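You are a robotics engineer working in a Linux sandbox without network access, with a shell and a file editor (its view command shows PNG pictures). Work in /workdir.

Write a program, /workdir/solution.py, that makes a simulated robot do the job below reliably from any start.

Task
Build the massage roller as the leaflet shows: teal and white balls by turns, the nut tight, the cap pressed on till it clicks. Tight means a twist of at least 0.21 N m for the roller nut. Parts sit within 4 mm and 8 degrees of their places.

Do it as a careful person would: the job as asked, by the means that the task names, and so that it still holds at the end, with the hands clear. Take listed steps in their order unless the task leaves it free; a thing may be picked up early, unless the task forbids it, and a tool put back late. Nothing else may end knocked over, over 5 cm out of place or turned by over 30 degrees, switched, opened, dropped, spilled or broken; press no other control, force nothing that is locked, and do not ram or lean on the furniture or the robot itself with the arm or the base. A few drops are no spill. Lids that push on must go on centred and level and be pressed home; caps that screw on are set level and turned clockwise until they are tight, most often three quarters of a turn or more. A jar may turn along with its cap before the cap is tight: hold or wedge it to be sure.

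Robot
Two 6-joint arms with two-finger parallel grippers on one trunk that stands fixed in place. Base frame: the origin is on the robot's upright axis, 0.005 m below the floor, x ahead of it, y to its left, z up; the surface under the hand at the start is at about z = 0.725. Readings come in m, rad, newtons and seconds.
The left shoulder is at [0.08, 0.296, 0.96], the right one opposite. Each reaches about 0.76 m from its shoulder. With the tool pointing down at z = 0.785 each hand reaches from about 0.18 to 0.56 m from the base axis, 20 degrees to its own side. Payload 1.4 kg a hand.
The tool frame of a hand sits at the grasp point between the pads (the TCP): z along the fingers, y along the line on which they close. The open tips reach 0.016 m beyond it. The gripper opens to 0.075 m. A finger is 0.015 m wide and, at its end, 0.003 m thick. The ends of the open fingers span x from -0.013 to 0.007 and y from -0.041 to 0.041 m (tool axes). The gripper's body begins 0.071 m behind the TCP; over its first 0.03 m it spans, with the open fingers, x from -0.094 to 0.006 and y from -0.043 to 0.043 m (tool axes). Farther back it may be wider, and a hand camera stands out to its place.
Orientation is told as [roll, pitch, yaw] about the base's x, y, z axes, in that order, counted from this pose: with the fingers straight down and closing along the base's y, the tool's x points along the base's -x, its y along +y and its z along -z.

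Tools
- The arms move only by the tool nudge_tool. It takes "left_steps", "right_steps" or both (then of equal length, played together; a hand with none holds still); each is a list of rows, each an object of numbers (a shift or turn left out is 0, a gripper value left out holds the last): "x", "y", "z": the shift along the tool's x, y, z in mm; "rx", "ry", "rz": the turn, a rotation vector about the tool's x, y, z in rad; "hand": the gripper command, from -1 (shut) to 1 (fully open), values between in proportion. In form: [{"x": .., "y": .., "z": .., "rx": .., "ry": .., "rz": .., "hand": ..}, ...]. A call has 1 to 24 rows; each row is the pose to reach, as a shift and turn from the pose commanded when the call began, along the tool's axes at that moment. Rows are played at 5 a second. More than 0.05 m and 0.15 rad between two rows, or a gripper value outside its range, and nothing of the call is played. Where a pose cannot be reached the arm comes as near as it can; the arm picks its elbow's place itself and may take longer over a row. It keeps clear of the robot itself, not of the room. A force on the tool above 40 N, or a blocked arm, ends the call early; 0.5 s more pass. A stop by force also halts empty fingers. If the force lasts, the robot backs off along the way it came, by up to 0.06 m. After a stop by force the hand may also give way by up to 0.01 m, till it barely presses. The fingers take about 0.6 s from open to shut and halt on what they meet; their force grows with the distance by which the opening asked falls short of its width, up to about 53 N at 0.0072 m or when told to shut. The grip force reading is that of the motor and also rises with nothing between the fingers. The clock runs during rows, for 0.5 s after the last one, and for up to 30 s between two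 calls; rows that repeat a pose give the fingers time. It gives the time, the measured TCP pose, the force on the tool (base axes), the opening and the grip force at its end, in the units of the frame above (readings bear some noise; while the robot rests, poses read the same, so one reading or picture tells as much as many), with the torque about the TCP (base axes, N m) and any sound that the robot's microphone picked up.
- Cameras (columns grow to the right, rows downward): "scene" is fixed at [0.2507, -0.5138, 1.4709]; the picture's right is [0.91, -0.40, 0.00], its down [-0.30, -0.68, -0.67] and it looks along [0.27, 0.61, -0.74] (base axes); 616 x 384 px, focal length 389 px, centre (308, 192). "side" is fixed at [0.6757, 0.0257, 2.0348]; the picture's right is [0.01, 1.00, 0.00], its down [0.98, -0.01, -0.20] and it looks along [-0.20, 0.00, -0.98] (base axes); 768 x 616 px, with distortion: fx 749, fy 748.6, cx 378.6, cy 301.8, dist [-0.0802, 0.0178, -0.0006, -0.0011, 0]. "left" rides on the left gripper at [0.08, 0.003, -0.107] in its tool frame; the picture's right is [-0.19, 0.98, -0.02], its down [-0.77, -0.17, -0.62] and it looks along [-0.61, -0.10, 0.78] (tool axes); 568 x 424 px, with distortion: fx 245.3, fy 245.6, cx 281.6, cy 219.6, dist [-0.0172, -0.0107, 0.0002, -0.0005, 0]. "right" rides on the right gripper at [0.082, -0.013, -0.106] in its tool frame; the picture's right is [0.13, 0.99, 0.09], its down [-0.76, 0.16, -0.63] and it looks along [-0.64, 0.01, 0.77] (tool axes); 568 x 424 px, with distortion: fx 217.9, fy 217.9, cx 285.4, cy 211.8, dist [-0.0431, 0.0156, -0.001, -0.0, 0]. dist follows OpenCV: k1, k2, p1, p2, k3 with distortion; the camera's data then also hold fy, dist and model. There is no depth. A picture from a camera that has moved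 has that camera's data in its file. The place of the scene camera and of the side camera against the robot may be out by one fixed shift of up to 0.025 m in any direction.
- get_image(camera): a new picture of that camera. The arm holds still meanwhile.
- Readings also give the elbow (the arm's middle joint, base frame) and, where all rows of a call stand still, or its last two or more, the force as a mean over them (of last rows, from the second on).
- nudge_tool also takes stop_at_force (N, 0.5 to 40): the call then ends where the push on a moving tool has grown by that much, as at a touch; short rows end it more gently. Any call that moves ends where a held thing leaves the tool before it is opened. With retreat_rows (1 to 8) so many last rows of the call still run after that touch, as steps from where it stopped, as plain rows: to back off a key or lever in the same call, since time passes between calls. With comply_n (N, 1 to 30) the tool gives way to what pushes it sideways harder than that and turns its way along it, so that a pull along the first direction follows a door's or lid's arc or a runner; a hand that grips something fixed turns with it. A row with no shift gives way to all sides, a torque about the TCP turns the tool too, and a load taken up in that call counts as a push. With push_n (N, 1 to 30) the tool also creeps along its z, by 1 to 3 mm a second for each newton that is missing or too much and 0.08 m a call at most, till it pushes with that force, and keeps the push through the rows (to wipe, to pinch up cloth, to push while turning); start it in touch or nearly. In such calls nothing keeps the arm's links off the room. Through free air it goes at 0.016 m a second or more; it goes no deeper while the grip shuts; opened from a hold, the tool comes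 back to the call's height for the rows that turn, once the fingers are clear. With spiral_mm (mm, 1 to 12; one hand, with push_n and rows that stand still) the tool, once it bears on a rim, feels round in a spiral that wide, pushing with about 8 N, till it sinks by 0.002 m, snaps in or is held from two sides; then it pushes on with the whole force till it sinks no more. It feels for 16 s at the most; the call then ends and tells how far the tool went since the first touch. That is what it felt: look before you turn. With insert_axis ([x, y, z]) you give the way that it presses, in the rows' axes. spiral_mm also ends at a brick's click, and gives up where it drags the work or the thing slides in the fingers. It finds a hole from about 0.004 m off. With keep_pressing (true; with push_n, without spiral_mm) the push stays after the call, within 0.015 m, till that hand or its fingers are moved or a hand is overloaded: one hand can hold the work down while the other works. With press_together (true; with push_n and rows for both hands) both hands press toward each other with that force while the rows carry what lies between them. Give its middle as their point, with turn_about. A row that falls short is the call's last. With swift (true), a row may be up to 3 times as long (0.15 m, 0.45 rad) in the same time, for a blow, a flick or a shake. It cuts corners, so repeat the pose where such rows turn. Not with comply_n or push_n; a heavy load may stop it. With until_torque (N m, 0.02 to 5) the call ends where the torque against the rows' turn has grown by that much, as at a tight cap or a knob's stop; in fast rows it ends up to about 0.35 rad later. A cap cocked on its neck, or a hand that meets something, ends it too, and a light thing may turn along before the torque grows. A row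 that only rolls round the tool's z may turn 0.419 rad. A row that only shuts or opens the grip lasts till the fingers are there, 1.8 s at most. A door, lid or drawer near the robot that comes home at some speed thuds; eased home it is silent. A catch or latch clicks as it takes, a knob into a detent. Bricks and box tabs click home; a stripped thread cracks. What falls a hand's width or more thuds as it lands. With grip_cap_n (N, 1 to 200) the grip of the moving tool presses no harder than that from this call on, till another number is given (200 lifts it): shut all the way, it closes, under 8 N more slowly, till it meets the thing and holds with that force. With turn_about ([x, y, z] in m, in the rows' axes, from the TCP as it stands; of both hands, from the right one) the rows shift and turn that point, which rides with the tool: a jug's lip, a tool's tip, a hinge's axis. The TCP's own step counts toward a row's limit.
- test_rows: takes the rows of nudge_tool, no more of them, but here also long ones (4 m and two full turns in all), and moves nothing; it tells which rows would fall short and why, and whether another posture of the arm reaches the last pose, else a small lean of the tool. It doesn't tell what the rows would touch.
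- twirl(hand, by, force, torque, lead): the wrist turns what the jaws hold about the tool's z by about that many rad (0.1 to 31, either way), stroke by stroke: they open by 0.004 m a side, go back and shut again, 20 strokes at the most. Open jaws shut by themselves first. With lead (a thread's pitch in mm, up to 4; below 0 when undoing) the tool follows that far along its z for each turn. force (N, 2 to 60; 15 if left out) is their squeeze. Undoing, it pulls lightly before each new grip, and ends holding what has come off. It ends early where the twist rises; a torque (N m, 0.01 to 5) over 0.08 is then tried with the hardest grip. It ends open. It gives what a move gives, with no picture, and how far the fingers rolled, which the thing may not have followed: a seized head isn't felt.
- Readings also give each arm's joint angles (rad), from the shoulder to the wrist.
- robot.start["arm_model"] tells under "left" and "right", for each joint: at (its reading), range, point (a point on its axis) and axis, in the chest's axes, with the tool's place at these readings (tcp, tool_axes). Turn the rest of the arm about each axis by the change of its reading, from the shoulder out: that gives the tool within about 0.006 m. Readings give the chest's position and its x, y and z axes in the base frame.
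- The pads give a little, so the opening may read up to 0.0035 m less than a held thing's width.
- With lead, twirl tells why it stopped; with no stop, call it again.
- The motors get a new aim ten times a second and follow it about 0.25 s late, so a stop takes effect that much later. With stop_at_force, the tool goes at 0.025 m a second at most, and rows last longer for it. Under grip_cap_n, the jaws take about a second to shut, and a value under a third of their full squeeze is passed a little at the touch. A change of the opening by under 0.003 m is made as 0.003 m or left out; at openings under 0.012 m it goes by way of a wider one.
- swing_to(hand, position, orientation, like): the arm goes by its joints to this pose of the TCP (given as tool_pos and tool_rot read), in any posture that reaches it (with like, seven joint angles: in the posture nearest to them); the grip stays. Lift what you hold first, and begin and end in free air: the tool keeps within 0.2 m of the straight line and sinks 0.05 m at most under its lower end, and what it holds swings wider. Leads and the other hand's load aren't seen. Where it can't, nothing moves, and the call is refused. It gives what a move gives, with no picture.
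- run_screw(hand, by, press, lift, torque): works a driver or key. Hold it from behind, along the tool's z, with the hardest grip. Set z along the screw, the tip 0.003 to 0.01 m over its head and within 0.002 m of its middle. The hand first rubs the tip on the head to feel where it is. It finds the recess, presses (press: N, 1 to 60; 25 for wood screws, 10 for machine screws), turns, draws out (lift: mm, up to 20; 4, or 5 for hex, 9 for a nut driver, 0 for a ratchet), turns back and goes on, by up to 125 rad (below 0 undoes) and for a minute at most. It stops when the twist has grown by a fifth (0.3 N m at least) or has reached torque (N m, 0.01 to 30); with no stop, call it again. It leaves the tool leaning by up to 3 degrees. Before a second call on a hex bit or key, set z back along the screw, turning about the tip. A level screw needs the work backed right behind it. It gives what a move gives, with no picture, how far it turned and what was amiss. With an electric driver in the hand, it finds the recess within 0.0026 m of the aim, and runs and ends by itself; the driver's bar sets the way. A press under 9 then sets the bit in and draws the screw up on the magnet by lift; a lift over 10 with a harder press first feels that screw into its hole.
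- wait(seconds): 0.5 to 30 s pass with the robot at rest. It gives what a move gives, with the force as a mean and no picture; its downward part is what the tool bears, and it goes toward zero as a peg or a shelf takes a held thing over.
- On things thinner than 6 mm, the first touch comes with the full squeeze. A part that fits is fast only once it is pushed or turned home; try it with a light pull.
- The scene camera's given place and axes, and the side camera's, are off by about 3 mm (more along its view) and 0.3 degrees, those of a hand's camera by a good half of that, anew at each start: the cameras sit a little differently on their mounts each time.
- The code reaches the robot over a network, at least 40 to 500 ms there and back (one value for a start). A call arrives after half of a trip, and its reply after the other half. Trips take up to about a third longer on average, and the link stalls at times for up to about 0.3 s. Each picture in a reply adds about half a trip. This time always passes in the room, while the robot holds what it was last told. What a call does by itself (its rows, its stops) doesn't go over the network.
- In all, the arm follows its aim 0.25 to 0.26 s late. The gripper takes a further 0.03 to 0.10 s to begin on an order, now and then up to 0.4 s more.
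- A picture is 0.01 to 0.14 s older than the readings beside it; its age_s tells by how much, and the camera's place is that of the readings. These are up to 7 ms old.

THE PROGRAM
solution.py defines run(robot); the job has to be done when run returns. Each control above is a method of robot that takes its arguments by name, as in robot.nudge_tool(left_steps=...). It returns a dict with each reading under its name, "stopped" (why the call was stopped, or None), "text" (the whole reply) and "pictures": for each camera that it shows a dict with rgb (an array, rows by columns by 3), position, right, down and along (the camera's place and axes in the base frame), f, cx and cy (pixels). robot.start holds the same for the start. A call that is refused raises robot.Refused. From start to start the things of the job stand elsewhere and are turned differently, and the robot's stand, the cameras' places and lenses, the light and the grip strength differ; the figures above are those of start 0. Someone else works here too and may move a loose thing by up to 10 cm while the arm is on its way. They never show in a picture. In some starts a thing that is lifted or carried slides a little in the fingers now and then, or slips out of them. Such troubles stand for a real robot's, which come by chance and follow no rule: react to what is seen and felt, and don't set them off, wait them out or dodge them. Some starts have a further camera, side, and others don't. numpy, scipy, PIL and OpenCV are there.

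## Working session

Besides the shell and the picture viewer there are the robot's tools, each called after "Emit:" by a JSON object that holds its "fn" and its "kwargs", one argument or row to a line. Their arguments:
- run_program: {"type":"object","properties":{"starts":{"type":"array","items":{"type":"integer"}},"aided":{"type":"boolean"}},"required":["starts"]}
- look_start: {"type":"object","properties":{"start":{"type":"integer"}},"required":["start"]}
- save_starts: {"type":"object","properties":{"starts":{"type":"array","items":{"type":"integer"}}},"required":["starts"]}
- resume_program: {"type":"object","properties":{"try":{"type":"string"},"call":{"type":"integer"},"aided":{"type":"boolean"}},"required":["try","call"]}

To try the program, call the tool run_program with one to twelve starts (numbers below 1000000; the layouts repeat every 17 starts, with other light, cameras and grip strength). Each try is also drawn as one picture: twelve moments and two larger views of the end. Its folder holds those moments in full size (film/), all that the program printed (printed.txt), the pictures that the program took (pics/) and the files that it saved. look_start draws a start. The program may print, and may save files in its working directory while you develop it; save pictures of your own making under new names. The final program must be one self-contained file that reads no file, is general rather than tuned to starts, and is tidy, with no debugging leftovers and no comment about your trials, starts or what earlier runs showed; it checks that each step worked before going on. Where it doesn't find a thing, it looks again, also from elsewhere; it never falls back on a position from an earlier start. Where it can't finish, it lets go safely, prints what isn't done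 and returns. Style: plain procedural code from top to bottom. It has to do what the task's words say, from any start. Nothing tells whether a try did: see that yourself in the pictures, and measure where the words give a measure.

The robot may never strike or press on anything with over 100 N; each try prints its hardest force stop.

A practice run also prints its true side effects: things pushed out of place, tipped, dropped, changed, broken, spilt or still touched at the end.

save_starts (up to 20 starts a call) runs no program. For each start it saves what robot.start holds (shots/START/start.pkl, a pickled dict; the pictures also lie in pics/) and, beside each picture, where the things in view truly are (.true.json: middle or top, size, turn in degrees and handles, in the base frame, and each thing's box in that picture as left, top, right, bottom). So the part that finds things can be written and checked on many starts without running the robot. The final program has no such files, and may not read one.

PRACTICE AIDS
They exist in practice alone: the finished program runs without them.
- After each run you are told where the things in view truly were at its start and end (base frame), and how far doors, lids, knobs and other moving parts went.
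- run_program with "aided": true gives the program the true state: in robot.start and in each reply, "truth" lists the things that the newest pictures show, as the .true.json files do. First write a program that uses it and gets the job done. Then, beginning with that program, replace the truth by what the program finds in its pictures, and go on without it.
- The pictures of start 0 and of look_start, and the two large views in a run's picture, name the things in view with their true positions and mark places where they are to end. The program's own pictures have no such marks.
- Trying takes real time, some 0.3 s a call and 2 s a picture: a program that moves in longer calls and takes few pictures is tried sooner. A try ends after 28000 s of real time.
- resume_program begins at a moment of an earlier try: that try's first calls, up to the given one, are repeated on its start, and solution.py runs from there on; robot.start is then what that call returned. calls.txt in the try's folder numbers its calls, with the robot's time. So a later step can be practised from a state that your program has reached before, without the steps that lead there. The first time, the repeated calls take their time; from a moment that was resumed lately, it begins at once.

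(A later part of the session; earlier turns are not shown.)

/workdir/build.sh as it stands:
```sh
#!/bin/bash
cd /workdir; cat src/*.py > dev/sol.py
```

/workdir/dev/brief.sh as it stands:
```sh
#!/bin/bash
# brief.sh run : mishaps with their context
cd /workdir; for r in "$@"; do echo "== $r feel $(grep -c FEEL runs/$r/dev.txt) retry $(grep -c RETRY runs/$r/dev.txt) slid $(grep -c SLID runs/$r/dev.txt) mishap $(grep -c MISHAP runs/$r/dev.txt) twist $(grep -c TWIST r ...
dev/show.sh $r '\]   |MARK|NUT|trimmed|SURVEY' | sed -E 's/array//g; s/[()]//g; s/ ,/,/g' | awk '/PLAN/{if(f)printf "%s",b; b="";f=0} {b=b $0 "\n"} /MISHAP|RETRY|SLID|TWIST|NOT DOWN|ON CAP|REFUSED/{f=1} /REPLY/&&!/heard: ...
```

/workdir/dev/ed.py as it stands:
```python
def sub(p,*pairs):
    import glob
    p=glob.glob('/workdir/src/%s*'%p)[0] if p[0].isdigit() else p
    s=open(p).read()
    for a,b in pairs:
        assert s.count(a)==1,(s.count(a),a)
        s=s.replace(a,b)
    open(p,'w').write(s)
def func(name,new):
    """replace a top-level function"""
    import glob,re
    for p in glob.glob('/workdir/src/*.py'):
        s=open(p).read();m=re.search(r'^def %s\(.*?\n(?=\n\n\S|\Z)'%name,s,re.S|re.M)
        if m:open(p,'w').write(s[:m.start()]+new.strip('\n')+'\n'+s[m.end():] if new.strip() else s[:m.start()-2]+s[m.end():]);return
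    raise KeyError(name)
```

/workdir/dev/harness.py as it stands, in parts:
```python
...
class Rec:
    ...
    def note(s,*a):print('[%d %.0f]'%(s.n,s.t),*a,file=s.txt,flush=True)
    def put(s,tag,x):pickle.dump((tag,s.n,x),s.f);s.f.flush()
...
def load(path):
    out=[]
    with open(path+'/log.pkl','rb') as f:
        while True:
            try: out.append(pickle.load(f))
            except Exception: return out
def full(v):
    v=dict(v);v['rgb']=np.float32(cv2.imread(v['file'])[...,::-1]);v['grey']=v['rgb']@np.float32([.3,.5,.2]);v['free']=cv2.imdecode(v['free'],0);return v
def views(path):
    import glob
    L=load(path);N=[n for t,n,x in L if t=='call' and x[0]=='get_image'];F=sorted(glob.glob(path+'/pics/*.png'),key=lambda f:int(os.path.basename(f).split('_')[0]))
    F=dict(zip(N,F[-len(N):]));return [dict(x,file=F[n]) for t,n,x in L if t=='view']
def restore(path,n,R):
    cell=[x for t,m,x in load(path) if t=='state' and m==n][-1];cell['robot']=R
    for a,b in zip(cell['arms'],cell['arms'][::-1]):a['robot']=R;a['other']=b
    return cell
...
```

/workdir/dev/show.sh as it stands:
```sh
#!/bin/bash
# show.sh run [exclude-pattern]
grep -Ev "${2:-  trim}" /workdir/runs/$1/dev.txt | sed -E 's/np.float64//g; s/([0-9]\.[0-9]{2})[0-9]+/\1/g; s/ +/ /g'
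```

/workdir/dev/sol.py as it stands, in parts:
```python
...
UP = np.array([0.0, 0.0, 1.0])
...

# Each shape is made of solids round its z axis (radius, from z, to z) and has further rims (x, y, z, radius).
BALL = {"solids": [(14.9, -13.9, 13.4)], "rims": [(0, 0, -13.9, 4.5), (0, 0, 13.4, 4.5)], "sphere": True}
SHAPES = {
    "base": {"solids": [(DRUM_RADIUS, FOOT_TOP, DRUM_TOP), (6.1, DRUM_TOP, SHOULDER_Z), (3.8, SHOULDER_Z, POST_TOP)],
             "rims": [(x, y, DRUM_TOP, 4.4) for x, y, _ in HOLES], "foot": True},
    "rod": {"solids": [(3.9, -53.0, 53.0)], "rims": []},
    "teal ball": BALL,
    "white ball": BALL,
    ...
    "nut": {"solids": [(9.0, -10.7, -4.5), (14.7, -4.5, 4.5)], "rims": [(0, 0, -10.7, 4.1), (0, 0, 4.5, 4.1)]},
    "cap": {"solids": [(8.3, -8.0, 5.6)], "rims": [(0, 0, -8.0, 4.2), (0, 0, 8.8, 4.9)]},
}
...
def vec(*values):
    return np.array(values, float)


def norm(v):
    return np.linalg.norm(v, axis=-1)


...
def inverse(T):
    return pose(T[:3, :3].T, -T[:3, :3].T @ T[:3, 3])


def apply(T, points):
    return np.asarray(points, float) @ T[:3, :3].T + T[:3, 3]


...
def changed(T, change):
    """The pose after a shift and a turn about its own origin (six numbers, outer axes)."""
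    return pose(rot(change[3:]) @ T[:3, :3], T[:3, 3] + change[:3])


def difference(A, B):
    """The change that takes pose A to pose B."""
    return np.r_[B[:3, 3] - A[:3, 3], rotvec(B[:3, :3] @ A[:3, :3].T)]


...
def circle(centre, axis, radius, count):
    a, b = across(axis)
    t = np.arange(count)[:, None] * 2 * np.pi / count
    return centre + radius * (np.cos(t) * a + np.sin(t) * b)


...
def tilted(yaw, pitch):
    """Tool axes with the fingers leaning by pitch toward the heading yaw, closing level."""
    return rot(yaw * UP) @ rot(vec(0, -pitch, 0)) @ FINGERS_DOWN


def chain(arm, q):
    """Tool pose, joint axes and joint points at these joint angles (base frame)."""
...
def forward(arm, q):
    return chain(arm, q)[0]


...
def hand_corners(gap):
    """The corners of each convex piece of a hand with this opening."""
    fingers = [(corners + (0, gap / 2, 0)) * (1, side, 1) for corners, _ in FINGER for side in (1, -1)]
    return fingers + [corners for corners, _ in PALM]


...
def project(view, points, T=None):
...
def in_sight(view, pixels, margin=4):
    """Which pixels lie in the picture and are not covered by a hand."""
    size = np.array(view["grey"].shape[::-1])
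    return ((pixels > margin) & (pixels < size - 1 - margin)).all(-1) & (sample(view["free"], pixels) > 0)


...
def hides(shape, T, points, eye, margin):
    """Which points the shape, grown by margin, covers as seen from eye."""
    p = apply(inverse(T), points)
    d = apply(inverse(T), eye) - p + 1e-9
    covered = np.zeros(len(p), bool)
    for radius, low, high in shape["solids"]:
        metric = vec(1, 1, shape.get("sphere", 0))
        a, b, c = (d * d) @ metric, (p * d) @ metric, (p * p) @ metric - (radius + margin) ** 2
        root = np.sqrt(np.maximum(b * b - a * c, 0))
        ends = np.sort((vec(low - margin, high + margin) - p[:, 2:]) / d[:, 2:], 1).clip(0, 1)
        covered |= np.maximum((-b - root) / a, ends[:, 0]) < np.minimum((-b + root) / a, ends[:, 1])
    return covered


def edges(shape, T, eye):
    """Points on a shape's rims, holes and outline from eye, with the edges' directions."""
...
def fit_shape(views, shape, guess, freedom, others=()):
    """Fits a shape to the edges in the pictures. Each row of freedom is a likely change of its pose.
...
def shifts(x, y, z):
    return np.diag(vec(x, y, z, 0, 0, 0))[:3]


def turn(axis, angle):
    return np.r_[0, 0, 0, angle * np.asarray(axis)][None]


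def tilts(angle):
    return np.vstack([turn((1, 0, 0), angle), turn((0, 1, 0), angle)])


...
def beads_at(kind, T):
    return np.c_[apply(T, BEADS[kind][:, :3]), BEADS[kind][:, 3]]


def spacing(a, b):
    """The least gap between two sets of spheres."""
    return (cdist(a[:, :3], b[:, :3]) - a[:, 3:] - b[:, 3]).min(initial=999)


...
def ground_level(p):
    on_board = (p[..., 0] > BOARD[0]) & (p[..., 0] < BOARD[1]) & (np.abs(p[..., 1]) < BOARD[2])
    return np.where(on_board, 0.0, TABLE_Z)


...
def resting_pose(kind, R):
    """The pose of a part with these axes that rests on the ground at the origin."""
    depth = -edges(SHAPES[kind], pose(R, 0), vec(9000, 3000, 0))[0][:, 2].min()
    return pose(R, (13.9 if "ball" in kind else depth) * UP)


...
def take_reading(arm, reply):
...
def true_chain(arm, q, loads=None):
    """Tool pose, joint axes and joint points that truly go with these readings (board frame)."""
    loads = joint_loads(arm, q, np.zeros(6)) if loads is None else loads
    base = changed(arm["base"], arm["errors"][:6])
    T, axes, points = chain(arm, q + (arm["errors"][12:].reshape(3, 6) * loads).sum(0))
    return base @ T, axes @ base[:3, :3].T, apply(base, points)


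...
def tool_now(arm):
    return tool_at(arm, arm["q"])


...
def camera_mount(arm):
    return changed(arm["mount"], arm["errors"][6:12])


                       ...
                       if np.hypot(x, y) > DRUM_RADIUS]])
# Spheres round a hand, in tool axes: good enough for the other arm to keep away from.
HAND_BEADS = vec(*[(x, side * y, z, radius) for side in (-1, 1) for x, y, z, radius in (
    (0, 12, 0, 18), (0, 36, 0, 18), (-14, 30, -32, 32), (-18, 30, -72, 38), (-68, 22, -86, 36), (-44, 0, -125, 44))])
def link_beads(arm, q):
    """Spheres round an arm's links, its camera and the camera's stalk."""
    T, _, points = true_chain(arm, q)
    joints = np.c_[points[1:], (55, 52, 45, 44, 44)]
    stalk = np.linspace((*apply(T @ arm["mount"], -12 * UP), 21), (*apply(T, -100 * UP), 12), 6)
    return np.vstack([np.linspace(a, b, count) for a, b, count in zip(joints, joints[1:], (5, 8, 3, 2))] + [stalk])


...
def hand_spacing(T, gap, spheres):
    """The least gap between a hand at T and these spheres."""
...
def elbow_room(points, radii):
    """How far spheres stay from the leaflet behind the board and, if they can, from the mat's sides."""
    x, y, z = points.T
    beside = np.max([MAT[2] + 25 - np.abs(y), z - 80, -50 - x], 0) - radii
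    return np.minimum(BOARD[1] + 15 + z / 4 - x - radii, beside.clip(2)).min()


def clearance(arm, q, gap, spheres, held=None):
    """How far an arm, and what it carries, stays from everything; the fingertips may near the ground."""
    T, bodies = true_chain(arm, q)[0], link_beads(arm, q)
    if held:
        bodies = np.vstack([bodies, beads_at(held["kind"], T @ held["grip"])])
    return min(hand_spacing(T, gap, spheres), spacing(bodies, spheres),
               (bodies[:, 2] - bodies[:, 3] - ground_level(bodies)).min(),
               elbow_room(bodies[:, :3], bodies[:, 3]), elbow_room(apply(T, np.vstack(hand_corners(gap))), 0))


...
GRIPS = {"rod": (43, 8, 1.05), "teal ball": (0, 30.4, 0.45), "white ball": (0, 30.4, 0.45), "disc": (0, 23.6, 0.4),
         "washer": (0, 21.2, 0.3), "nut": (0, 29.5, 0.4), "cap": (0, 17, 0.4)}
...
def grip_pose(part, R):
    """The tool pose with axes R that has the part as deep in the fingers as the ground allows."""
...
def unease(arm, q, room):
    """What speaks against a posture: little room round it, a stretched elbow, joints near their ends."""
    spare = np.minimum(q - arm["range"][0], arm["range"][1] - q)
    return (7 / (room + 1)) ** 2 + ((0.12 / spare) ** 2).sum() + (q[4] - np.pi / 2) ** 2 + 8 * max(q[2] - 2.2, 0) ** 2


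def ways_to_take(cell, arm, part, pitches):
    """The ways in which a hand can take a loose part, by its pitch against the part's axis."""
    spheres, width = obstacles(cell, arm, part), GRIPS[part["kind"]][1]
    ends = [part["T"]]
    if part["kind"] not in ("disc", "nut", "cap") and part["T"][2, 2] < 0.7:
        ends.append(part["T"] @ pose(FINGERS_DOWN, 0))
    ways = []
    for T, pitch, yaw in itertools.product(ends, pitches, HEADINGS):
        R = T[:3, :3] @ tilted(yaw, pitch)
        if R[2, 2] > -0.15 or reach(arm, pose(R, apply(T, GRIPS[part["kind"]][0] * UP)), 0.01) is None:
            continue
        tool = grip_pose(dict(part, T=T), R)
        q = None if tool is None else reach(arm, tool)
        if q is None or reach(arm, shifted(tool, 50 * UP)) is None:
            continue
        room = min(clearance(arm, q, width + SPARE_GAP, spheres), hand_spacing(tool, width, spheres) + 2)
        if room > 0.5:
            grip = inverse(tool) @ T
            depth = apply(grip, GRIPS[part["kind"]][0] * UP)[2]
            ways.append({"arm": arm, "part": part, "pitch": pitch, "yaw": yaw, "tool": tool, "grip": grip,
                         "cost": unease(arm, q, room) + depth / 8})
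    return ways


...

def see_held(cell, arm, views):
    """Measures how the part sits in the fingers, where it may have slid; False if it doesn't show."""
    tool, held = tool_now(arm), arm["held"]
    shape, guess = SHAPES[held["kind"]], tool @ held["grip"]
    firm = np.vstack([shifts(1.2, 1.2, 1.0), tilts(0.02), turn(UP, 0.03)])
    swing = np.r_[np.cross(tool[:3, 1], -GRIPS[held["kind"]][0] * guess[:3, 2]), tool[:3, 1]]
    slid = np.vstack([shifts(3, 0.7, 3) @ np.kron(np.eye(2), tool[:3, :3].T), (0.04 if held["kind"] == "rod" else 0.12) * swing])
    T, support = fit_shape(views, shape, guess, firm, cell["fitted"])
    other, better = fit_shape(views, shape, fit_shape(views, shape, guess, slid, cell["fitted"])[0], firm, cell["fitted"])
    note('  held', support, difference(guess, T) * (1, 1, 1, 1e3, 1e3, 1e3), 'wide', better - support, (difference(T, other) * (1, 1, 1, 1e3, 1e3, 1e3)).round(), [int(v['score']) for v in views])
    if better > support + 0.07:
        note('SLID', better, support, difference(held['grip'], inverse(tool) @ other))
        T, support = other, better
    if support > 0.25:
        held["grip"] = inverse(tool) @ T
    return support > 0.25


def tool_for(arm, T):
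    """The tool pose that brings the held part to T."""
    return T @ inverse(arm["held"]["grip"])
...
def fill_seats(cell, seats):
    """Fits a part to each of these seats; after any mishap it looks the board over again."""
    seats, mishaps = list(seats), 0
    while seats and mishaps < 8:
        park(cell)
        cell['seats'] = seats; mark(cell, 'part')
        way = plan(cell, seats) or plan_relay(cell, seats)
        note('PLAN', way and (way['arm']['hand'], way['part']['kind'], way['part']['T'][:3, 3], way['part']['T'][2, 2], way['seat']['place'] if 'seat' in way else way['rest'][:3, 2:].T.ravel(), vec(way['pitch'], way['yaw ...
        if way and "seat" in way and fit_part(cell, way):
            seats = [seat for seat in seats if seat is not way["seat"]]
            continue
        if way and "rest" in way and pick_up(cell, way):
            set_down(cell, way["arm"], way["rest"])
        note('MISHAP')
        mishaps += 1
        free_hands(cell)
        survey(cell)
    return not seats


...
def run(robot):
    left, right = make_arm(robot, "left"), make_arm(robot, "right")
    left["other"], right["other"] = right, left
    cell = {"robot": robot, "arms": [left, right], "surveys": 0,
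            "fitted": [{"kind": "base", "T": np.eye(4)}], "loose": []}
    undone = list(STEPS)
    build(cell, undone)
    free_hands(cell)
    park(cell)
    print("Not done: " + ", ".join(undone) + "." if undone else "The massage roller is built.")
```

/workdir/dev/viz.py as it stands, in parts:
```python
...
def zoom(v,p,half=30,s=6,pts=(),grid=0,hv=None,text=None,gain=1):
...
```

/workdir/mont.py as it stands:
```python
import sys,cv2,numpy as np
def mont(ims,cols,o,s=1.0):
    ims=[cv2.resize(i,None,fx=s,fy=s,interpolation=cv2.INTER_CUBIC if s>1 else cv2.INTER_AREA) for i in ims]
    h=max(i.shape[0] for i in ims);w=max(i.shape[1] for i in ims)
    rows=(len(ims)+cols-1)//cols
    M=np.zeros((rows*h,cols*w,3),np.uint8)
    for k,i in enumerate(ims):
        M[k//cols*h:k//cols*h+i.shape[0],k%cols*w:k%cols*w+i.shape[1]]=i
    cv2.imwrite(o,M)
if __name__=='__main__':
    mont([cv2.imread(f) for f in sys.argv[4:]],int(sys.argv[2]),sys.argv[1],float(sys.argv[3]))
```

View /workdir/v/a.png

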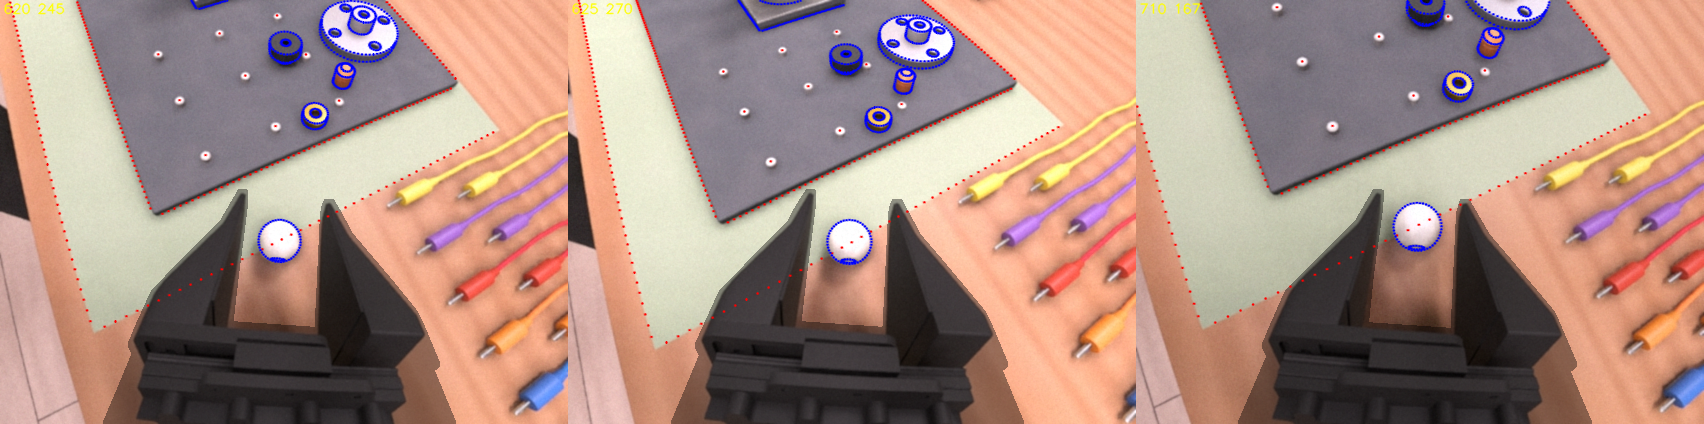

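```bash
cd /workdir && cat > dev/calls.py <<'E'
from viz import *
import harness as H
p='runs/'+sys.argv[1];n0,n1=map(int,sys.argv[2:4]);L=H.load(p)
cell=H.restore(p,([m for t,m,x in L if t=='state' and m<=n0] or [m for t,m,x in L if t=='state'])[-1],None)
for t,n,x in L:
    if t=='call' and n0<=n<=n1:
        if x[0]=='get_image':continue
        for a in cell['arms']:
            take_reading(a,x[2]);h=a['hand']
            if h+'_steps' in x[1] or x[1].get('hand')==h:
                T=tool_now(a);print(n,x[0][:5],h[0],len(x[1].get(h+'_steps',[])),T[:3,3].round(1),'z',T[:3,2],'q',a['q'],'F',x[2][h+'_force'],round(a['gap'],1),x[2]['stopped'] or '')
print(a['range'])
E
python3 dev/calls.py 023_start5 617 628; dev/show.sh 023_start5 zzz | sed -n '/^\[620 /,/^\[626 /p' | cut -c1-120; dev/brief.sh 023_start9 023_start10 023_start16 | grep -Ev '\] pick (28|50) 0\.[4-9]|FEEL' | cut -c1-140 | head -90
```

```text
617 swing l 0 [-155.3  477.4  199.6] z [ 0.01 -0.   -1.  ] q [-0.27  0.09  1.95  1.15  1.55 -0.77] F [0.0, 0.3, 0.8] 34.4 
618 nudge r 24 [ -99.4 -303.    68.9] z [ 0.32  0.67 -0.66] q [-0.73  0.81  1.91  0.78  0.77  0.99] F [-2.1, 4.5, 2.0] 45.0 
619 nudge r 8 [ -90.1 -314.    58.6] z [ 0.4   0.7  -0.59] q [-0.78  0.88  1.9   0.74  0.67  1.21] F [-2.3, 5.1, 3.2] 45.0 
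621 nudge r 8 [ -90.7 -313.1   40.9] z [ 0.4   0.71 -0.58] q [-0.78  0.94  1.9   0.69  0.66  1.22] F [-3.7, 4.6, 6.0] 44.8 
623 nudge r 9 [ -89.4 -316.3   45.7] z [ 0.44  0.73 -0.52] q [-0.8   0.98  1.87  0.74  0.6   1.18] F [-9.3, 5.3, 24.6] 44.1 
624 nudge r 6 [ -90.7 -314.7   50.6] z [ 0.44  0.74 -0.51] q [-0.8   0.97  1.87  0.77  0.59  1.18] F [-0.1, 1.0, 0.7] 45.0 
626 nudge r 3 [ -90.7 -314.9   50.7] z [ 0.44  0.74 -0.51] q [-0.8   0.97  1.87  0.77  0.59  1.18] F [0.8, 0.0, 0.8] 0.0 
627 nudge r 3 [ -90.7 -315.    50.7] z [ 0.44  0.74 -0.51] q [-0.8   0.97  1.87  0.77  0.59  1.18] F [0.0, 0.5, -0.1] 15.9 
628 nudge r 15 [ -90.9 -314.2  159.8] z [ 0.44  0.74 -0.51] q [-0.79  0.65  1.89  1.07  0.58  1.19] F [-0.2, -0.3, -4.1] 15.9 
[[-2.58 -1.54  0.03 -1.54  0.03 -2.06]
 [ 3.02  2.06  3.05  1.54  3.11  2.06]]
[620 1188] pick 50 0.49 [-0.56 -0.3 -0.01] 245 True
[622 1190] pick 28 0.50 [0.05 0.08 0. ] 209 True
[622 1190] trim [-0.71 -1.27] [-10.78 26.85 -11.64 -22.92 -10.39 7.92]
[623 1194] trim [-1.94 1.94] [ 5.59 88.47 -13.07 -131.12 82.05 25.67]
[624 1195] trim [-0.69 0.36] [ 1.46 5.4 -1.78 5.02 10.57 1.38]
[625 1195] pick 0 0.46 [0.02 0.02 0. ] 270 True
[626 1197] gap 0.0 [-35.08 2.57 21.92]
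== 023_start9 feel 1 retry 0 slid 2 mishap 1 twist 0 oncap 0 [1045 1781] MARK part cpu 140
[118 233] PLAN 'left', 'rod', [ 72.43, 191.35, 53.36], 1.0, [20.7, 20.7, 66. ], [ 1.05, 0.63, -0.94, 5., 3.17]
[124 245] pick 0 0.66 [ 1.28 -1.6 0.1 ] 42 True
[125 246] gap 6.6 [ 0.44 -0.96 0.65]
[130 260] SLID 0.64 0.52 [ 2.07 1.49 -5.5 -0. 0.07 0.01]
[133 263] SLID 0.63 0.50 [-3.01 -0.33 2.21 0. -0.07 -0. ]
[143 272] entered [-0.14 -0.49 -7.63]
[152 283] SITS rod 0.64 [ 0.2 -0.83 -0.75]
[1009 1708] PLAN 'left', 'cap', [ 8.34, -214.16, 8.53], 1.0, [ 0., 0., 165.3], [ 0.6, -1.1, -0.47, 5., 4.63]
[1012 1717] pick 50 0.10 [-3.21 -0.33 -0.07] 140 False
[1013 1719] MISHAP
== 023_start10 feel 4 retry 1 slid 1 mishap 0 twist 0 oncap 0 [1064 2275] MARK part cpu 150
[248 567] PLAN 'left', 'teal ball', [-201.3, 151.64, 6.64], 0.59, [-20.7, 20.7, 42.1], [ 0.6, 0., -0.79, 30., 2.31]
[256 593] pick 0 0.62 [0.14 0.03 0. ] 88 True
[257 596] gap 27.40 [-1.55 -0.02 0.52]
[286 654] RETRY [-10.97 15.38 117.36] [-22.36 22.24 119.04]
[301 676] entered [-2.21 1.57 -6.79]
[308 691] SITS teal ball 0.86 [ 0.68 0.16 -0.06]
[1064 2275] PLAN 'right', 'cap', [ 30.12, -290.4, 0.42], 1.0, [ 0., 0., 165.3], [ 0.45, -1.41, 0.63, 5., 3.46]
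[1071 2291] pick 0 0.55 [-0.17 0.19 -0.03] 84 True
[1072 2293] gap 15.6 [-0.82 -0.17 0.81]
[1078 2310] SLID 0.57 0.49 [ 0.6 -0.05 -2.54 -0. -0.08 0. ]
[1090 2331] entered [ 0.6 0.11 -6.73]
[1106 2367] REPLY nudge_tool heard: snap
[1111 2375] SITS cap 0.71 [-0.14 0.39 -0.16]
== 023_start16 feel 0 retry 0 slid 0 mishap 0 twist 0 oncap 0 [986 2103] MARK part cpu 136
```

```bash
cd /workdir && dev/show.sh 023_start4 '  base' | sed -n '/^\[558 /,/^\[622 /p' | cut -c1-140; cat > dev/z.py <<'E'
from viz import *
import harness as H
V={v['n']:v for v in H.views('runs/'+sys.argv[1])};p=eval(sys.argv[2]);h=float(sys.argv[3]);ims=[]
for n in map(int,sys.argv[4:]):
    for m in(n-1,n):
        v=H.full(V[m]);print(m,v['camera'],v['T'][:3,3].round(),v['score'])
        ims.append(zoom(v,p,h,130/h,[circle(vec(*p),UP,3.9,12)],text=m,gain=1.2))
mont(ims,6,'v/a.png')
E
python3 dev/z.py 023_start4 '(-20.2,20.1,119)' 35 566 583 590
```

```text
[558 1216] gap 29.0 [3.4 0.33 0.62]
[563 1227] held 0.44 [-0.29 -0.98 1.07 -2.88 -1.71 0.04] wide 0.25 [ 3. -2. -1. 120. 120. 0.] [257, 264]
[563 1227] SLID 0.70 0.44 [-3.39 -0.55 1.63 -0. 0.17 0. ]
[566 1232] held 0.67 [-0.15 0.2 0.05 4.41 5.19 -0.07] wide 0.03 [ 0. 0. 0. 39. 40. -0.] [219, 251]
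[566 1232] trim [3.95 2.21] [ -5.95 -36.03 10.75 -15.23 -8.14 11.29]
[567 1236] trim [-0.36 0.35] [ -1.37 -2.25 -1.51 -11.54 8.11 -0.19]
[567 1236] trimmed by [4.37 1.8 0.46] over 3.59 mouth [-20.26 20.42 119.07]
[569 1236] held 0.66 [-0.07 0.06 0.1 2.37 4.23 0.14] wide 0.04 [-0. -0. -0. 63. 63. 1.] [214, 255]
[569 1236] trim [-0.27 -0. ] [ -1.37 -2.25 -1.51 -11.54 8.11 -0.19]
[569 1236] trimmed by [0. 0. 0.] over 4.92 mouth [-20.2 20.18 119.25]
[569 1236] sink [-19.25 19.59 124.17] -3.8 [ -1. -2. -2. -12. 8. -0.]
[570 1239] sink [-20.94 19.21 119.11] 0.1 [-1. 26. -3. -0. 4. -0.]
[571 1240] sink [-20.6 18.01 118.77] 1.1 [-1. 33. -2. 4. 0. -2.]
[572 1242] sink [-19.26 16.73 118.67] 2.0 [-0. 40. -1. 8. 0. 1.]
[573 1244] sink [-17.71 15.23 118.16] 2.7 [-1. 45. -2. 11. -1. -1.]
[573 1244] FEEL (1.2, 3) [-17.71 15.23 118.16]
[574 1248] sink [-16.78 14.65 118.31] 2.5 [-0. 43. 0. 14. -0. -0.]
[574 1248] FEEL (3, 5) [-16.78 14.65 118.31]
[575 1253] sink [-16.7 14.12 118.48] 2.3 [-1. 42. 2. 14. 1. -1.]
[576 1254] sink [-16.4 13.6 118.11] 3.3 [-0. 49. -1. 1. 0. 0.]
[577 1256] sink [-15.44 13.22 117.75] 4.2 [ 0. 56. -1. 4. 0. 0.]
[577 1256] RETRY [-15.44 13.22 117.75] [-20.2 20.18 119.25]
[580 1258] held 0.68 [-0.2 -0.01 -0.08 5.56 3.95 0.23] wide 0.02 [-0. 0. -0. 32. 32. 1.] [219, 273]
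[583 1263] held 0.68 [0.24 0.01 0.02 4.04 4.26 0.01] wide 0.02 [ 0. 0. -0. 31. 30. 0.] [213, 259]
[583 1263] trim [3.67 1.22] [ -8.44 -34.67 10.29 -13.83 -12.9 -1.58]
[584 1267] trim [-0.36 1.14] [ -1.47 -1.72 -1.99 -10.04 11.16 -0.8 ]
[585 1269] trim [-0.46 0.76] [-1.39 -1.32 -0.8 21.16 8.46 -0.33]
[586 1271] trim [ 1.41 -0.94] [-0.51 -1.71 0.25 11.24 10.98 -0.25]
[587 1273] trim [0.58 0.61] [ -1.42 -0.95 -0.66 -17.4 -0.23 0.67]
[588 1275] trimmed by [4.22 2.02 0.11] over 5.63 mouth [-20.05 19.77 119.21]
[590 1275] held 0.69 [-0.02 -0.01 -0.01 2.58 4.72 0.28] wide 0.02 [-0. 0. 0. 25. 24. 1.] [215, 264]
[590 1275] trim [-1.82 -2.16] [ 0.72 -1.63 -0.73 -2.4 9.29 -0.3 ]
[591 1278] trim [-0.45 -0.13] [ 0.12 -0.86 -0.35 -1.85 -14.32 -0.45]
[591 1278] trimmed by [-1.32 -2.08 0.46] over 7.05 mouth [-20.13 19.86 119.19]
[593 1278] held 0.67 [-0.11 0.05 0.05 2.48 1.39 0.09] wide 0.00 [ 0. 0. -0. 17. 18. 1.] [214, 263]
[593 1278] trim [-0.56 -0.75] [ 0.12 -0.86 -0.35 -1.85 -14.32 -0.45]
[594 1282] trim [0.3 0.44] [ -0.52 -0.84 -2.32 -0.25 -13.46 -1.26]
[594 1282] trimmed by [-0.87 -1.18 -0.1 ] over 7.11 mouth [-20.07 19.74 119.21]
[594 1282] sink [-19.43 18.46 126.23] -3.6 [ -1. -1. -2. -0. -13. -1.]
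[595 1283] sink [-20.25 19.71 120.8 ] 0.1 [ 1. 26. -3. -2. -0. -0.]
[596 1285] sink [-20.63 19.66 118.91] 0.8 [-1. 31. -1. -1. -0. -0.]
[597 1287] sink [-20.39 18.7 118.34] 1.8 [-1. 38. -1. 3. -0. 0.]
[598 1288] sink [-17.99 16.59 118.17] 2.4 [-0. 42. -1. 15. 1. -0.]
[598 1288] FEEL (1.2, 3) [-17.99 16.59 118.17]
[599 1293] sink [-16.68 16.47 118.51] 2.2 [ 1. 41. -1. 20. -0. -0.]
[600 1295] sink [-15.59 15.81 118.18] 3.1 [ 0. 48. -1. 5. 0. -0.]
[600 1295] FEEL (3, 5) [-15.59 15.81 118.18]
[601 1299] sink [-13.6 13.79 118.18] 2.3 [ 0. 42. 4. 15. 2. 0.]
[602 1301] sink [-13.34 13.79 117.77] 3.3 [ 1. 49. -1. -0. 2. 0.]
[603 1302] sink [-13.44 13.6 117.33] 4.2 [-0. 56. 1. -4. 0. 0.]
[603 1302] RETRY [-13.44 13.6 117.33] [-20.07 19.74 119.21]
[606 1305] held 0.69 [-0.21 -0.06 -0.1 6.69 0.21 0.25] wide 0.01 [-0. -0. -0. 21. 22. 0.] [217, 271]
[609 1309] held 0.70 [ 0.24 -0.05 0.08 4.82 0.97 -0.03] wide 0.00 [ 0. -0. -0. 16. 17. -0.] [219, 258]
[609 1309] trim [3.49 0.72] [ -8.01 -31.9 6.66 -13.86 -12.17 -3.26]
[610 1313] trim [0.29 0.52] [ -1. -2.5 -1.23 -12.53 11.96 -1. ]
[611 1315] trim [0.06 0.23] [-0.86 -1.35 -0.65 -2.74 10.31 -0.23]
[611 1315] trimmed by [3.5 0.43 0.56] over 5.28 mouth [-19.99 20.4 119.12]
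[613 1315] held 0.71 [-0.17 -0.04 0.03 3.43 1.49 0.12] wide -0.00 [-0. 0. 0. 13. 13. 0.] [211, 261]
[613 1315] trim [-0.5 -0.14] [-0.86 -1.35 -0.65 -2.74 10.31 -0.23]
[613 1315] trimmed by [0. 0. 0.] over 7.22 mouth [-20.1 20.27 119.15]
[613 1315] sink [-18.63 19.56 126.37] -3.6 [-1. -1. -1. -3. 10. -0.]
[614 1318] sink [-20.31 20.11 119.23] -0.3 [-0. 23. -4. -0. 2. -1.]
[615 1320] sink [-20.66 19.89 118.9 ] 0.9 [-1. 32. -2. -2. -0. -0.]
[616 1322] sink [-19.89 18.3 118.63] 1.8 [-1. 38. -1. 7. 0. 0.]
[617 1323] sink [-17.56 16.21 118.72] 2.4 [-1. 42. 0. 13. -1. -1.]
[617 1323] FEEL (1.2, 3) [-17.56 16.21 118.72]
[618 1328] sink [-17.05 15.52 118.79] 2.2 [-1. 41. -0. 18. 0. -1.]
[619 1329] sink [-16.03 14.74 118.37] 3.0 [ 0. 47. -1. 5. 0. -0.]
[619 1329] FEEL (3, 5) [-16.03 14.74 118.37]
[620 1334] sink [-15.05 14.25 118.39] 2.8 [ 1. 45. -0. 10. 3. 0.]
[621 1336] sink [-14.8 13.71 118.19] 3.8 [-0. 53. -1. 1. 1. -1.]
[622 1337] sink [-13.91 13.22 117.78] 4.5 [-0. 58. 3. -1. -1. 1.]
565 left [-116.  126.  162.] 219
566 right [-179. -205.  285.] 251
582 left [-115.  127.  161.] 213
583 right [-179. -204.  285.] 259
589 left [-113.  127.  162.] 215
590 right [-179. -205.  285.] 264
```

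View /workdir/v/a.png

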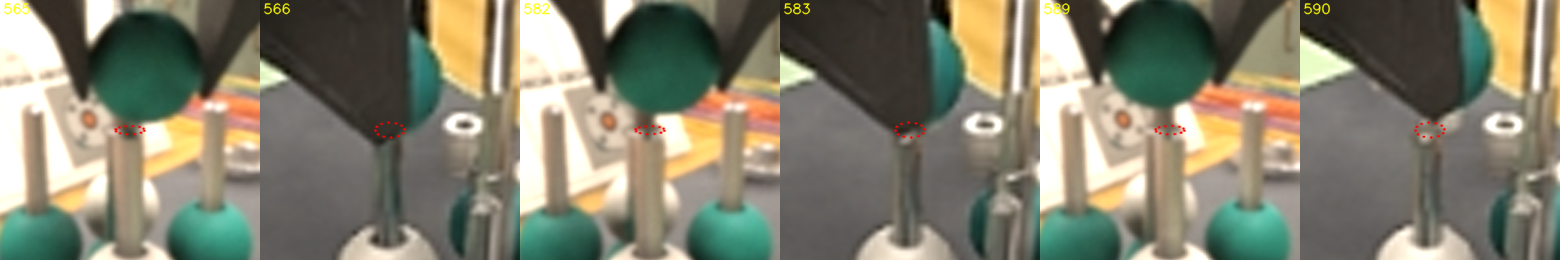

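```bash
cd /workdir && cat > dev/t36.py <<'E'
from viz import *
import harness as H,glob,re,collections
stops=[];ok=[]
for p in sorted(glob.glob('runs/02[23]_*')):
    L=H.load(p);cell=[x for t,n,x in L if t=='state'][0]
    for t,n,x in L:
        if t=='call' and x[0]=='nudge_tool':
            for a in cell['arms']:
                if a['hand']+'_steps' in x[1]:
                    take_reading(a,x[2]);T,_,pts=chain(a,a['q']);c=(T@a['mount'])[:3,3]
                    if "robot's body" in x[2]['text']:stops.append((p[5:],n,a['hand'],T[:3,3].round(),c.round(),pts[3].round(),a['q'].round(2)))
                    elif c[0]<215 and abs(c[1])<260:ok.append(c.round())
for s in stops:print(*s)
ok=np.array(ok);print(ok[np.argsort(np.hypot(ok[:,0],ok[:,1]))][:25].T)
C=collections.Counter()
for p in sorted(glob.glob('runs/023_*')):
    f=0
    for l in open(p+'/dev.txt'):
        if 'PLAN' in l:k=l.split("'")[3].split()[-1];f=0
        if 'FEEL' in l:f+=1
        if 'entered' in l:C[k,'in after %d'%f]+=1;f=0
        if 'RETRY' in l:C[k,'retry']+=1;f=0
print(sorted(C.items()))
E
python3 dev/t36.py; python3 - <<'E'
import cv2
a=cv2.imread('/workdir/start0/pics/000_side.png');b=cv2.imread('/workdir/runs/023_start12/film.png');print(b.shape)
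cv2.imwrite('/workdir/v/a.png',b)
E
```

```text
022_start4 591 left [233. 298. 890.] [138. 315. 988.] [ 248.  290. 1134.] [ 0.05 -0.27  2.41  0.89  1.61 -0.05]
023_start12 261 right [320. -74. 793.] [195. -76. 841.] [ 251.  -75. 1025.] [0.87 0.38 2.22 0.2  2.06 0.73]
023_start12 293 right [318. -90. 789.] [195. -91. 842.] [ 257.  -81. 1024.] [0.84 0.38 2.23 0.24 2.05 0.69]
023_start12 327 right [318. -90. 792.] [195. -91. 845.] [ 258.  -82. 1027.] [0.84 0.37 2.23 0.25 2.04 0.69]
023_start12 359 right [318. -90. 790.] [195. -91. 843.] [ 257.  -82. 1025.] [0.84 0.38 2.23 0.24 2.05 0.69]
023_start12 391 right [319. -87. 793.] [195. -88. 845.] [ 257.  -79. 1027.] [0.84 0.38 2.22 0.25 2.05 0.7 ]
023_start12 425 right [318. -88. 793.] [195. -89. 846.] [ 257.  -81. 1027.] [0.84 0.37 2.22 0.25 2.05 0.69]
023_start12 459 right [318. -92. 794.] [195. -93. 847.] [ 257.  -83. 1028.] [0.83 0.37 2.23 0.26 2.05 0.69]
023_start12 493 right [318. -91. 792.] [195. -92. 845.] [ 257.  -82. 1027.] [0.84 0.37 2.23 0.25 2.05 0.69]
[[ 172.  179.  175.  175.  182.  183.  175.  176.  179.  169.  176.  182.  187.  175.  173.  174.  186.  199.  191.  189.  193.  193.  204.  176.  192.]
 [  55.  -59.   70.   72.   55.   56.  -78.  -77.   73.  -96.  -87.   76.   64.  -94. -100. -100.   76.   28.   63.   75.   65.   66.  -18.  106.   80.]
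 [1021. 1040. 1014. 1013. 1017. 1015. 1018. 1019. 1019. 1016. 1019. 1019. 1025. 1018. 1017. 1019. 1025. 1017. 1022. 1025. 1026. 1024. 1038. 1019. 1020.]]
[(('ball', 'in after 0'), 80), (('ball', 'in after 1'), 1), (('ball', 'in after 2'), 2), (('ball', 'retry'), 13), (('cap', 'in after 0'), 5), (('cap', 'in after 1'), 1), (('cap', 'retry'), 10), (('disc', 'in after 0'), 3), (('disc', 'in after 1'), 3), (('nut', 'in after 0'), 5), (('nut', 'in after 1'), 1), (('rod', 'in after 0'), 30), (('rod', 'in after 1'), 2), (('rod', 'retry'), 2), (('washer', 'in after 0'), 5), (('washer', 'in after 1'), 1)]
(1000, 1280, 3)
```

View /workdir/runs/023_start16/film.png

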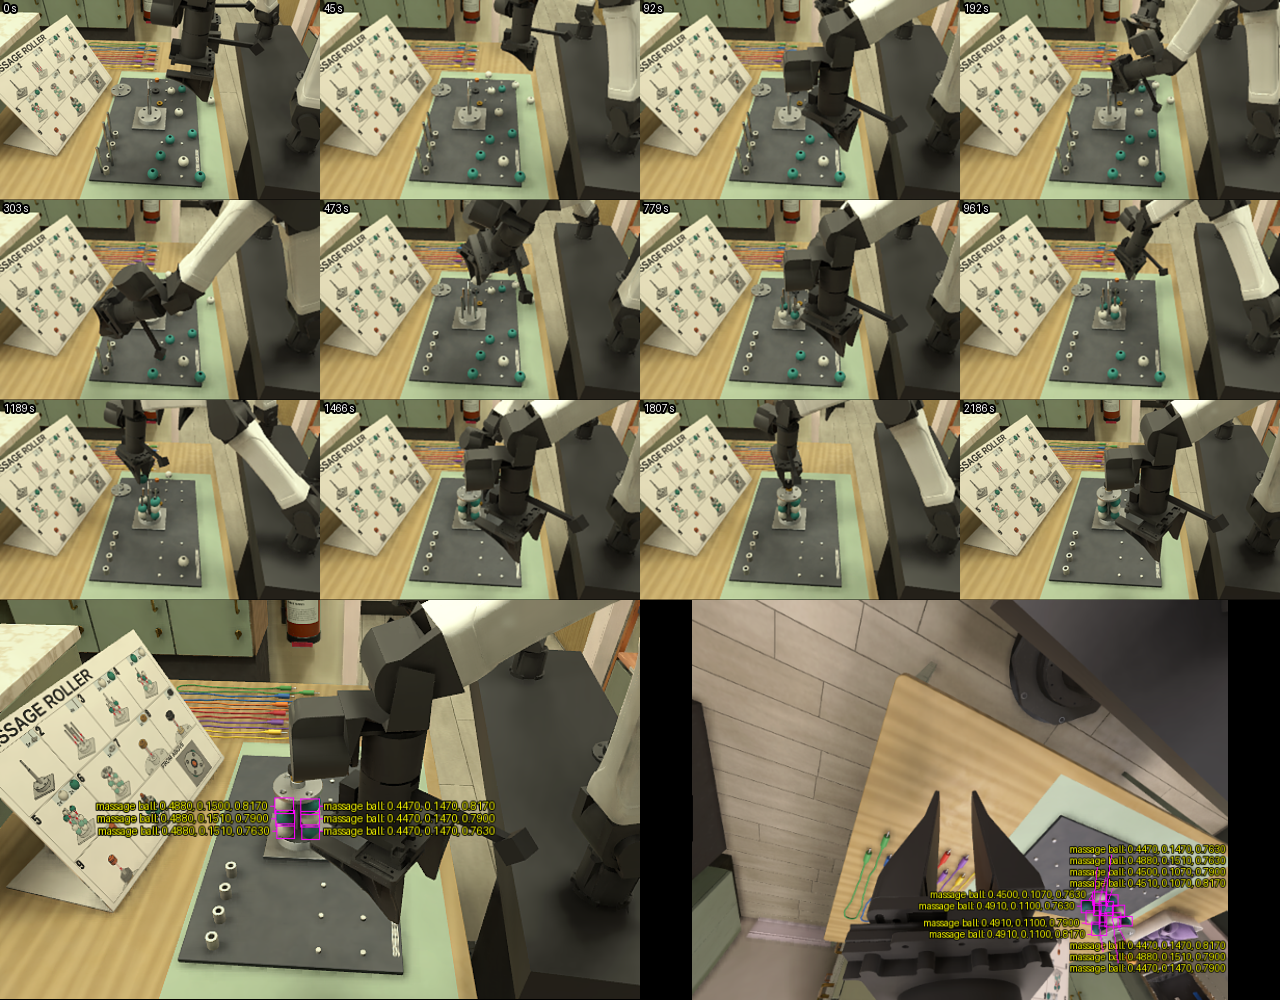

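```bash
cd /workdir && cp -r src old/src_023 && python3 - <<'E'
import sys;sys.path.insert(0,'dev')
from ed import *
func('clearance','''
def body_room(arm, q):
    """How far the hand and its camera stay from the robot's body, beyond the berth that the robot keeps."""
    T = forward(arm, q)
    points = apply(T, np.vstack([arm["mount"][:3, 3], HAND_BEADS[:, :3]]))
    return (norm((points[:, ::2] - BODY_EDGE).clip(0)) - np.r_[25, HAND_BEADS[:, 3]] - 28).min()


def clearance(arm, q, gap, spheres, held=None):
    """How far an arm, and what it carries, stays from everything; the fingertips may near the ground."""
    T, bodies = true_chain(arm, q)[0], link_beads(arm, q)
    if held:
        bodies = np.vstack([bodies, beads_at(held["kind"], T @ held["grip"])])
    corners = np.vstack(hand_corners(gap))
    off_ground = np.vstack([bodies, np.pad(apply(T, corners[corners[:, 2] < -20]), ((0, 0), (0, 1)), constant_values=4)])
    return min(hand_spacing(T, gap, spheres), spacing(bodies, spheres), body_room(arm, q),
               (off_ground[:, 2] - off_ground[:, 3] - ground_level(off_ground)).min(),
               elbow_room(bodies[:, :3], bodies[:, 3]), elbow_room(apply(T, corners), 0))
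''')
sub('47',('# Spheres round a hand, in tool','BODY_EDGE = (150, 945)      # x and z of the upper front edge of the robot\'s body, in the base frame\n# Spheres round a hand, in tool'))
sub('00',('''# Each shape is made of solids round its z axis (radius, from z, to z) and has further rims (x, y, z, radius).
''','''# Each shape is made of solids round its z axis (radius, from z, to z) and has further rims (x, y, z, radius).
# A cone is told as steps, which hide what lies behind them but show no edges.
'''),('(0, 0, 8.8, 4.9)]},','(0, 0, 8.8, 4.9)],\n            "cone": [(7.4, 5.6, 6.5), (6.1, 5.6, 7.7), (4.9, 5.6, 8.8)]},'))
sub('33',('''    for radius, low, high in shape["solids"]:
        metric''','''    for radius, low, high in shape["solids"] + shape.get("cone", []):
        metric'''))
sub('65',('''            ways.append({"arm": arm, "part": part, "pitch": pitch, "yaw": yaw, "tool": tool, "grip": grip,
                         "cost": unease(arm, q, room) + depth / 8})
''','''            ways.append({"arm": arm, "part": part, "pitch": pitch, "yaw": yaw, "tool": tool, "grip": grip,
                         "cost": unease(arm, q, room) + depth / 8 + misgivings(cell, tool)})
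'''),('''def ways_to_take(''','''def misgivings(cell, tool):
    """What speaks against a tool pose for being like those with which a mishap began."""
    changes = [difference(failed, tool) for failed in cell["failed"]]
    return sum(1 + 4 * np.exp(-(norm(change[3:]) / 0.4) ** 2) for change in changes if norm(change[:3]) < 25)


def ways_to_take('''))
sub('70',('''        mishaps += 1
''','''        mishaps += 1
        cell["failed"] += [way["tool"]] if way else []
'''),('"surveys": 0,','"surveys": 0, "failed": [],'),('mishaps < 8','mishaps < 12'))
func('see_held','''
def see_held(cell, arm, views):
    """Measures how the part sits in the fingers, where it may have slid; False if it doesn't show."""
    tool, held = tool_now(arm), arm["held"]
    shape, guess = SHAPES[held["kind"]], tool @ held["grip"]
    lean = 0 if shape.get("sphere") else 0.04 if held["kind"] == "rod" else 0.12    # a held ball hides its bore
    firm = np.vstack([shifts(1.2, 1.2, 1.0), tilts(min(lean, 0.02)), turn(UP, 0.03)])
    swing = np.r_[np.cross(tool[:3, 1], -GRIPS[held["kind"]][0] * guess[:3, 2]), tool[:3, 1]]
    slid = np.vstack([shifts(3, 0.7, 3) @ np.kron(np.eye(2), tool[:3, :3].T), lean * swing])
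    T, support = fit_shape(views, shape, guess, firm, cell["fitted"])
    other, better = fit_shape(views, shape, fit_shape(views, shape, guess, slid, cell["fitted"])[0], firm, cell["fitted"])
    note('  held', support, difference(guess, T) * (1, 1, 1, 1e3, 1e3, 1e3), 'wide', better - support, (difference(T, other) * (1, 1, 1, 1e3, 1e3, 1e3)).round(), [int(v['score']) for v in views])
    if better > support + 0.07:
        note('SLID', better, support, difference(held['grip'], inverse(tool) @ other))
        T, support = other, better
    if support > 0.25:
        held["grip"] = inverse(tool) @ T
    put('held', (held['kind'], tool, guess, T))
    return support > 0.25
''')
E
./build.sh; cat > dev/t37.py <<'E'
from viz import *
import harness as H
ims=[];old=dict(SHAPES['cap']);del old['cone']
for r in (1,2,4,9,10,16):
    p='runs/023_start%d'%r
    L=H.load(p);V={v['n']:v for v in H.views(p)}
    txt=open(p+'/dev.txt').read().split('\n')
    i=[k for k,l in enumerate(txt) if 'PLAN' in l and "'cap'" in l][-1]
    pitch=float(txt[i].split('array([')[-1].split(',')[0])
    n=[int(l.split()[0][1:]) for l in txt[i:] if ' held ' in l][1]
    st=[x for t,m,x in L if t=='state' and m<=n][-1];a=[a for a in st['arms'] if "'%s'"%a['hand'] in txt[i]][0]
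    vs=sorted([H.full(V[m]) for m in(n-1,n)],key=lambda v:v['camera']!=a['hand'])
    tool=vs[0]['T']@inverse(camera_mount(a));rest=resting_pose('cap',np.eye(3));g=inverse(grip_pose({'kind':'cap','T':rest},tilted(0,pitch)))@rest
    for sh in(old,SHAPES['cap']):
        row=[fit_shape(vs,sh,changed(tool@g,np.r_[0,0,0,t*tool[:3,1]]),shifts(1.5,1.5,1.5),st['fitted']) for t in(-.2,-.15,-.1,-.05,0,.05,.1)]
        print(r,pitch,np.round([f[1] for f in row],2),difference(g,inverse(tool)@row[4][0])[:3])
    T=row[4][0]
    for v in vs:
        e=edges(sh,T,v['T'][:3,3])[0];e=e[~hides(sh,T,e,v['T'][:3,3],-.2)&in_sight(v,project(v,e))]
        ims.append(zoom(v,T[:3,3]-3*UP,17,7.5,[e],text=v['n'],gain=1.7))
mont(ims,6,'v/a.png')
E
python3 dev/t37.py
```

```text
1 0.6 [0.44 0.55 0.56 0.45 0.43 0.44 0.37] [-0.24  0.04 -0.16]
1 0.6 [0.44 0.5  0.52 0.47 0.5  0.49 0.38] [-0.18  0.14 -0.12]
2 0.6 [0.42 0.45 0.5  0.45 0.41 0.36 0.33] [-0.7  -0.48 -0.46]
2 0.6 [0.48 0.48 0.44 0.38 0.41 0.35 0.36] [ 0.43 -0.65  0.3 ]
4 0.45 [0.52 0.53 0.61 0.6  0.53 0.46 0.41] [ 0.45 -0.6   0.31]
4 0.45 [0.51 0.5  0.56 0.55 0.52 0.43 0.44] [ 0.66 -0.57  0.45]
9 0.3 [0.45 0.46 0.5  0.58 0.56 0.48 0.44] [-0.28  0.27 -0.15]
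9 0.3 [0.45 0.46 0.5  0.57 0.53 0.42 0.4 ] [-0.23  0.27 -0.12]
10 0.45 [0.46 0.52 0.63 0.62 0.53 0.43 0.43] [ 0.15  0.14 -1.25]
10 0.45 [0.42 0.51 0.59 0.61 0.58 0.52 0.44] [ 0.31  0.03 -1.16]
16 0.6 [0.45 0.49 0.53 0.54 0.52 0.52 0.54] [-0.57 -0.32  0.23]
16 0.6 [0.43 0.45 0.5  0.54 0.53 0.55 0.54] [-0.48 -0.44  0.26]
```

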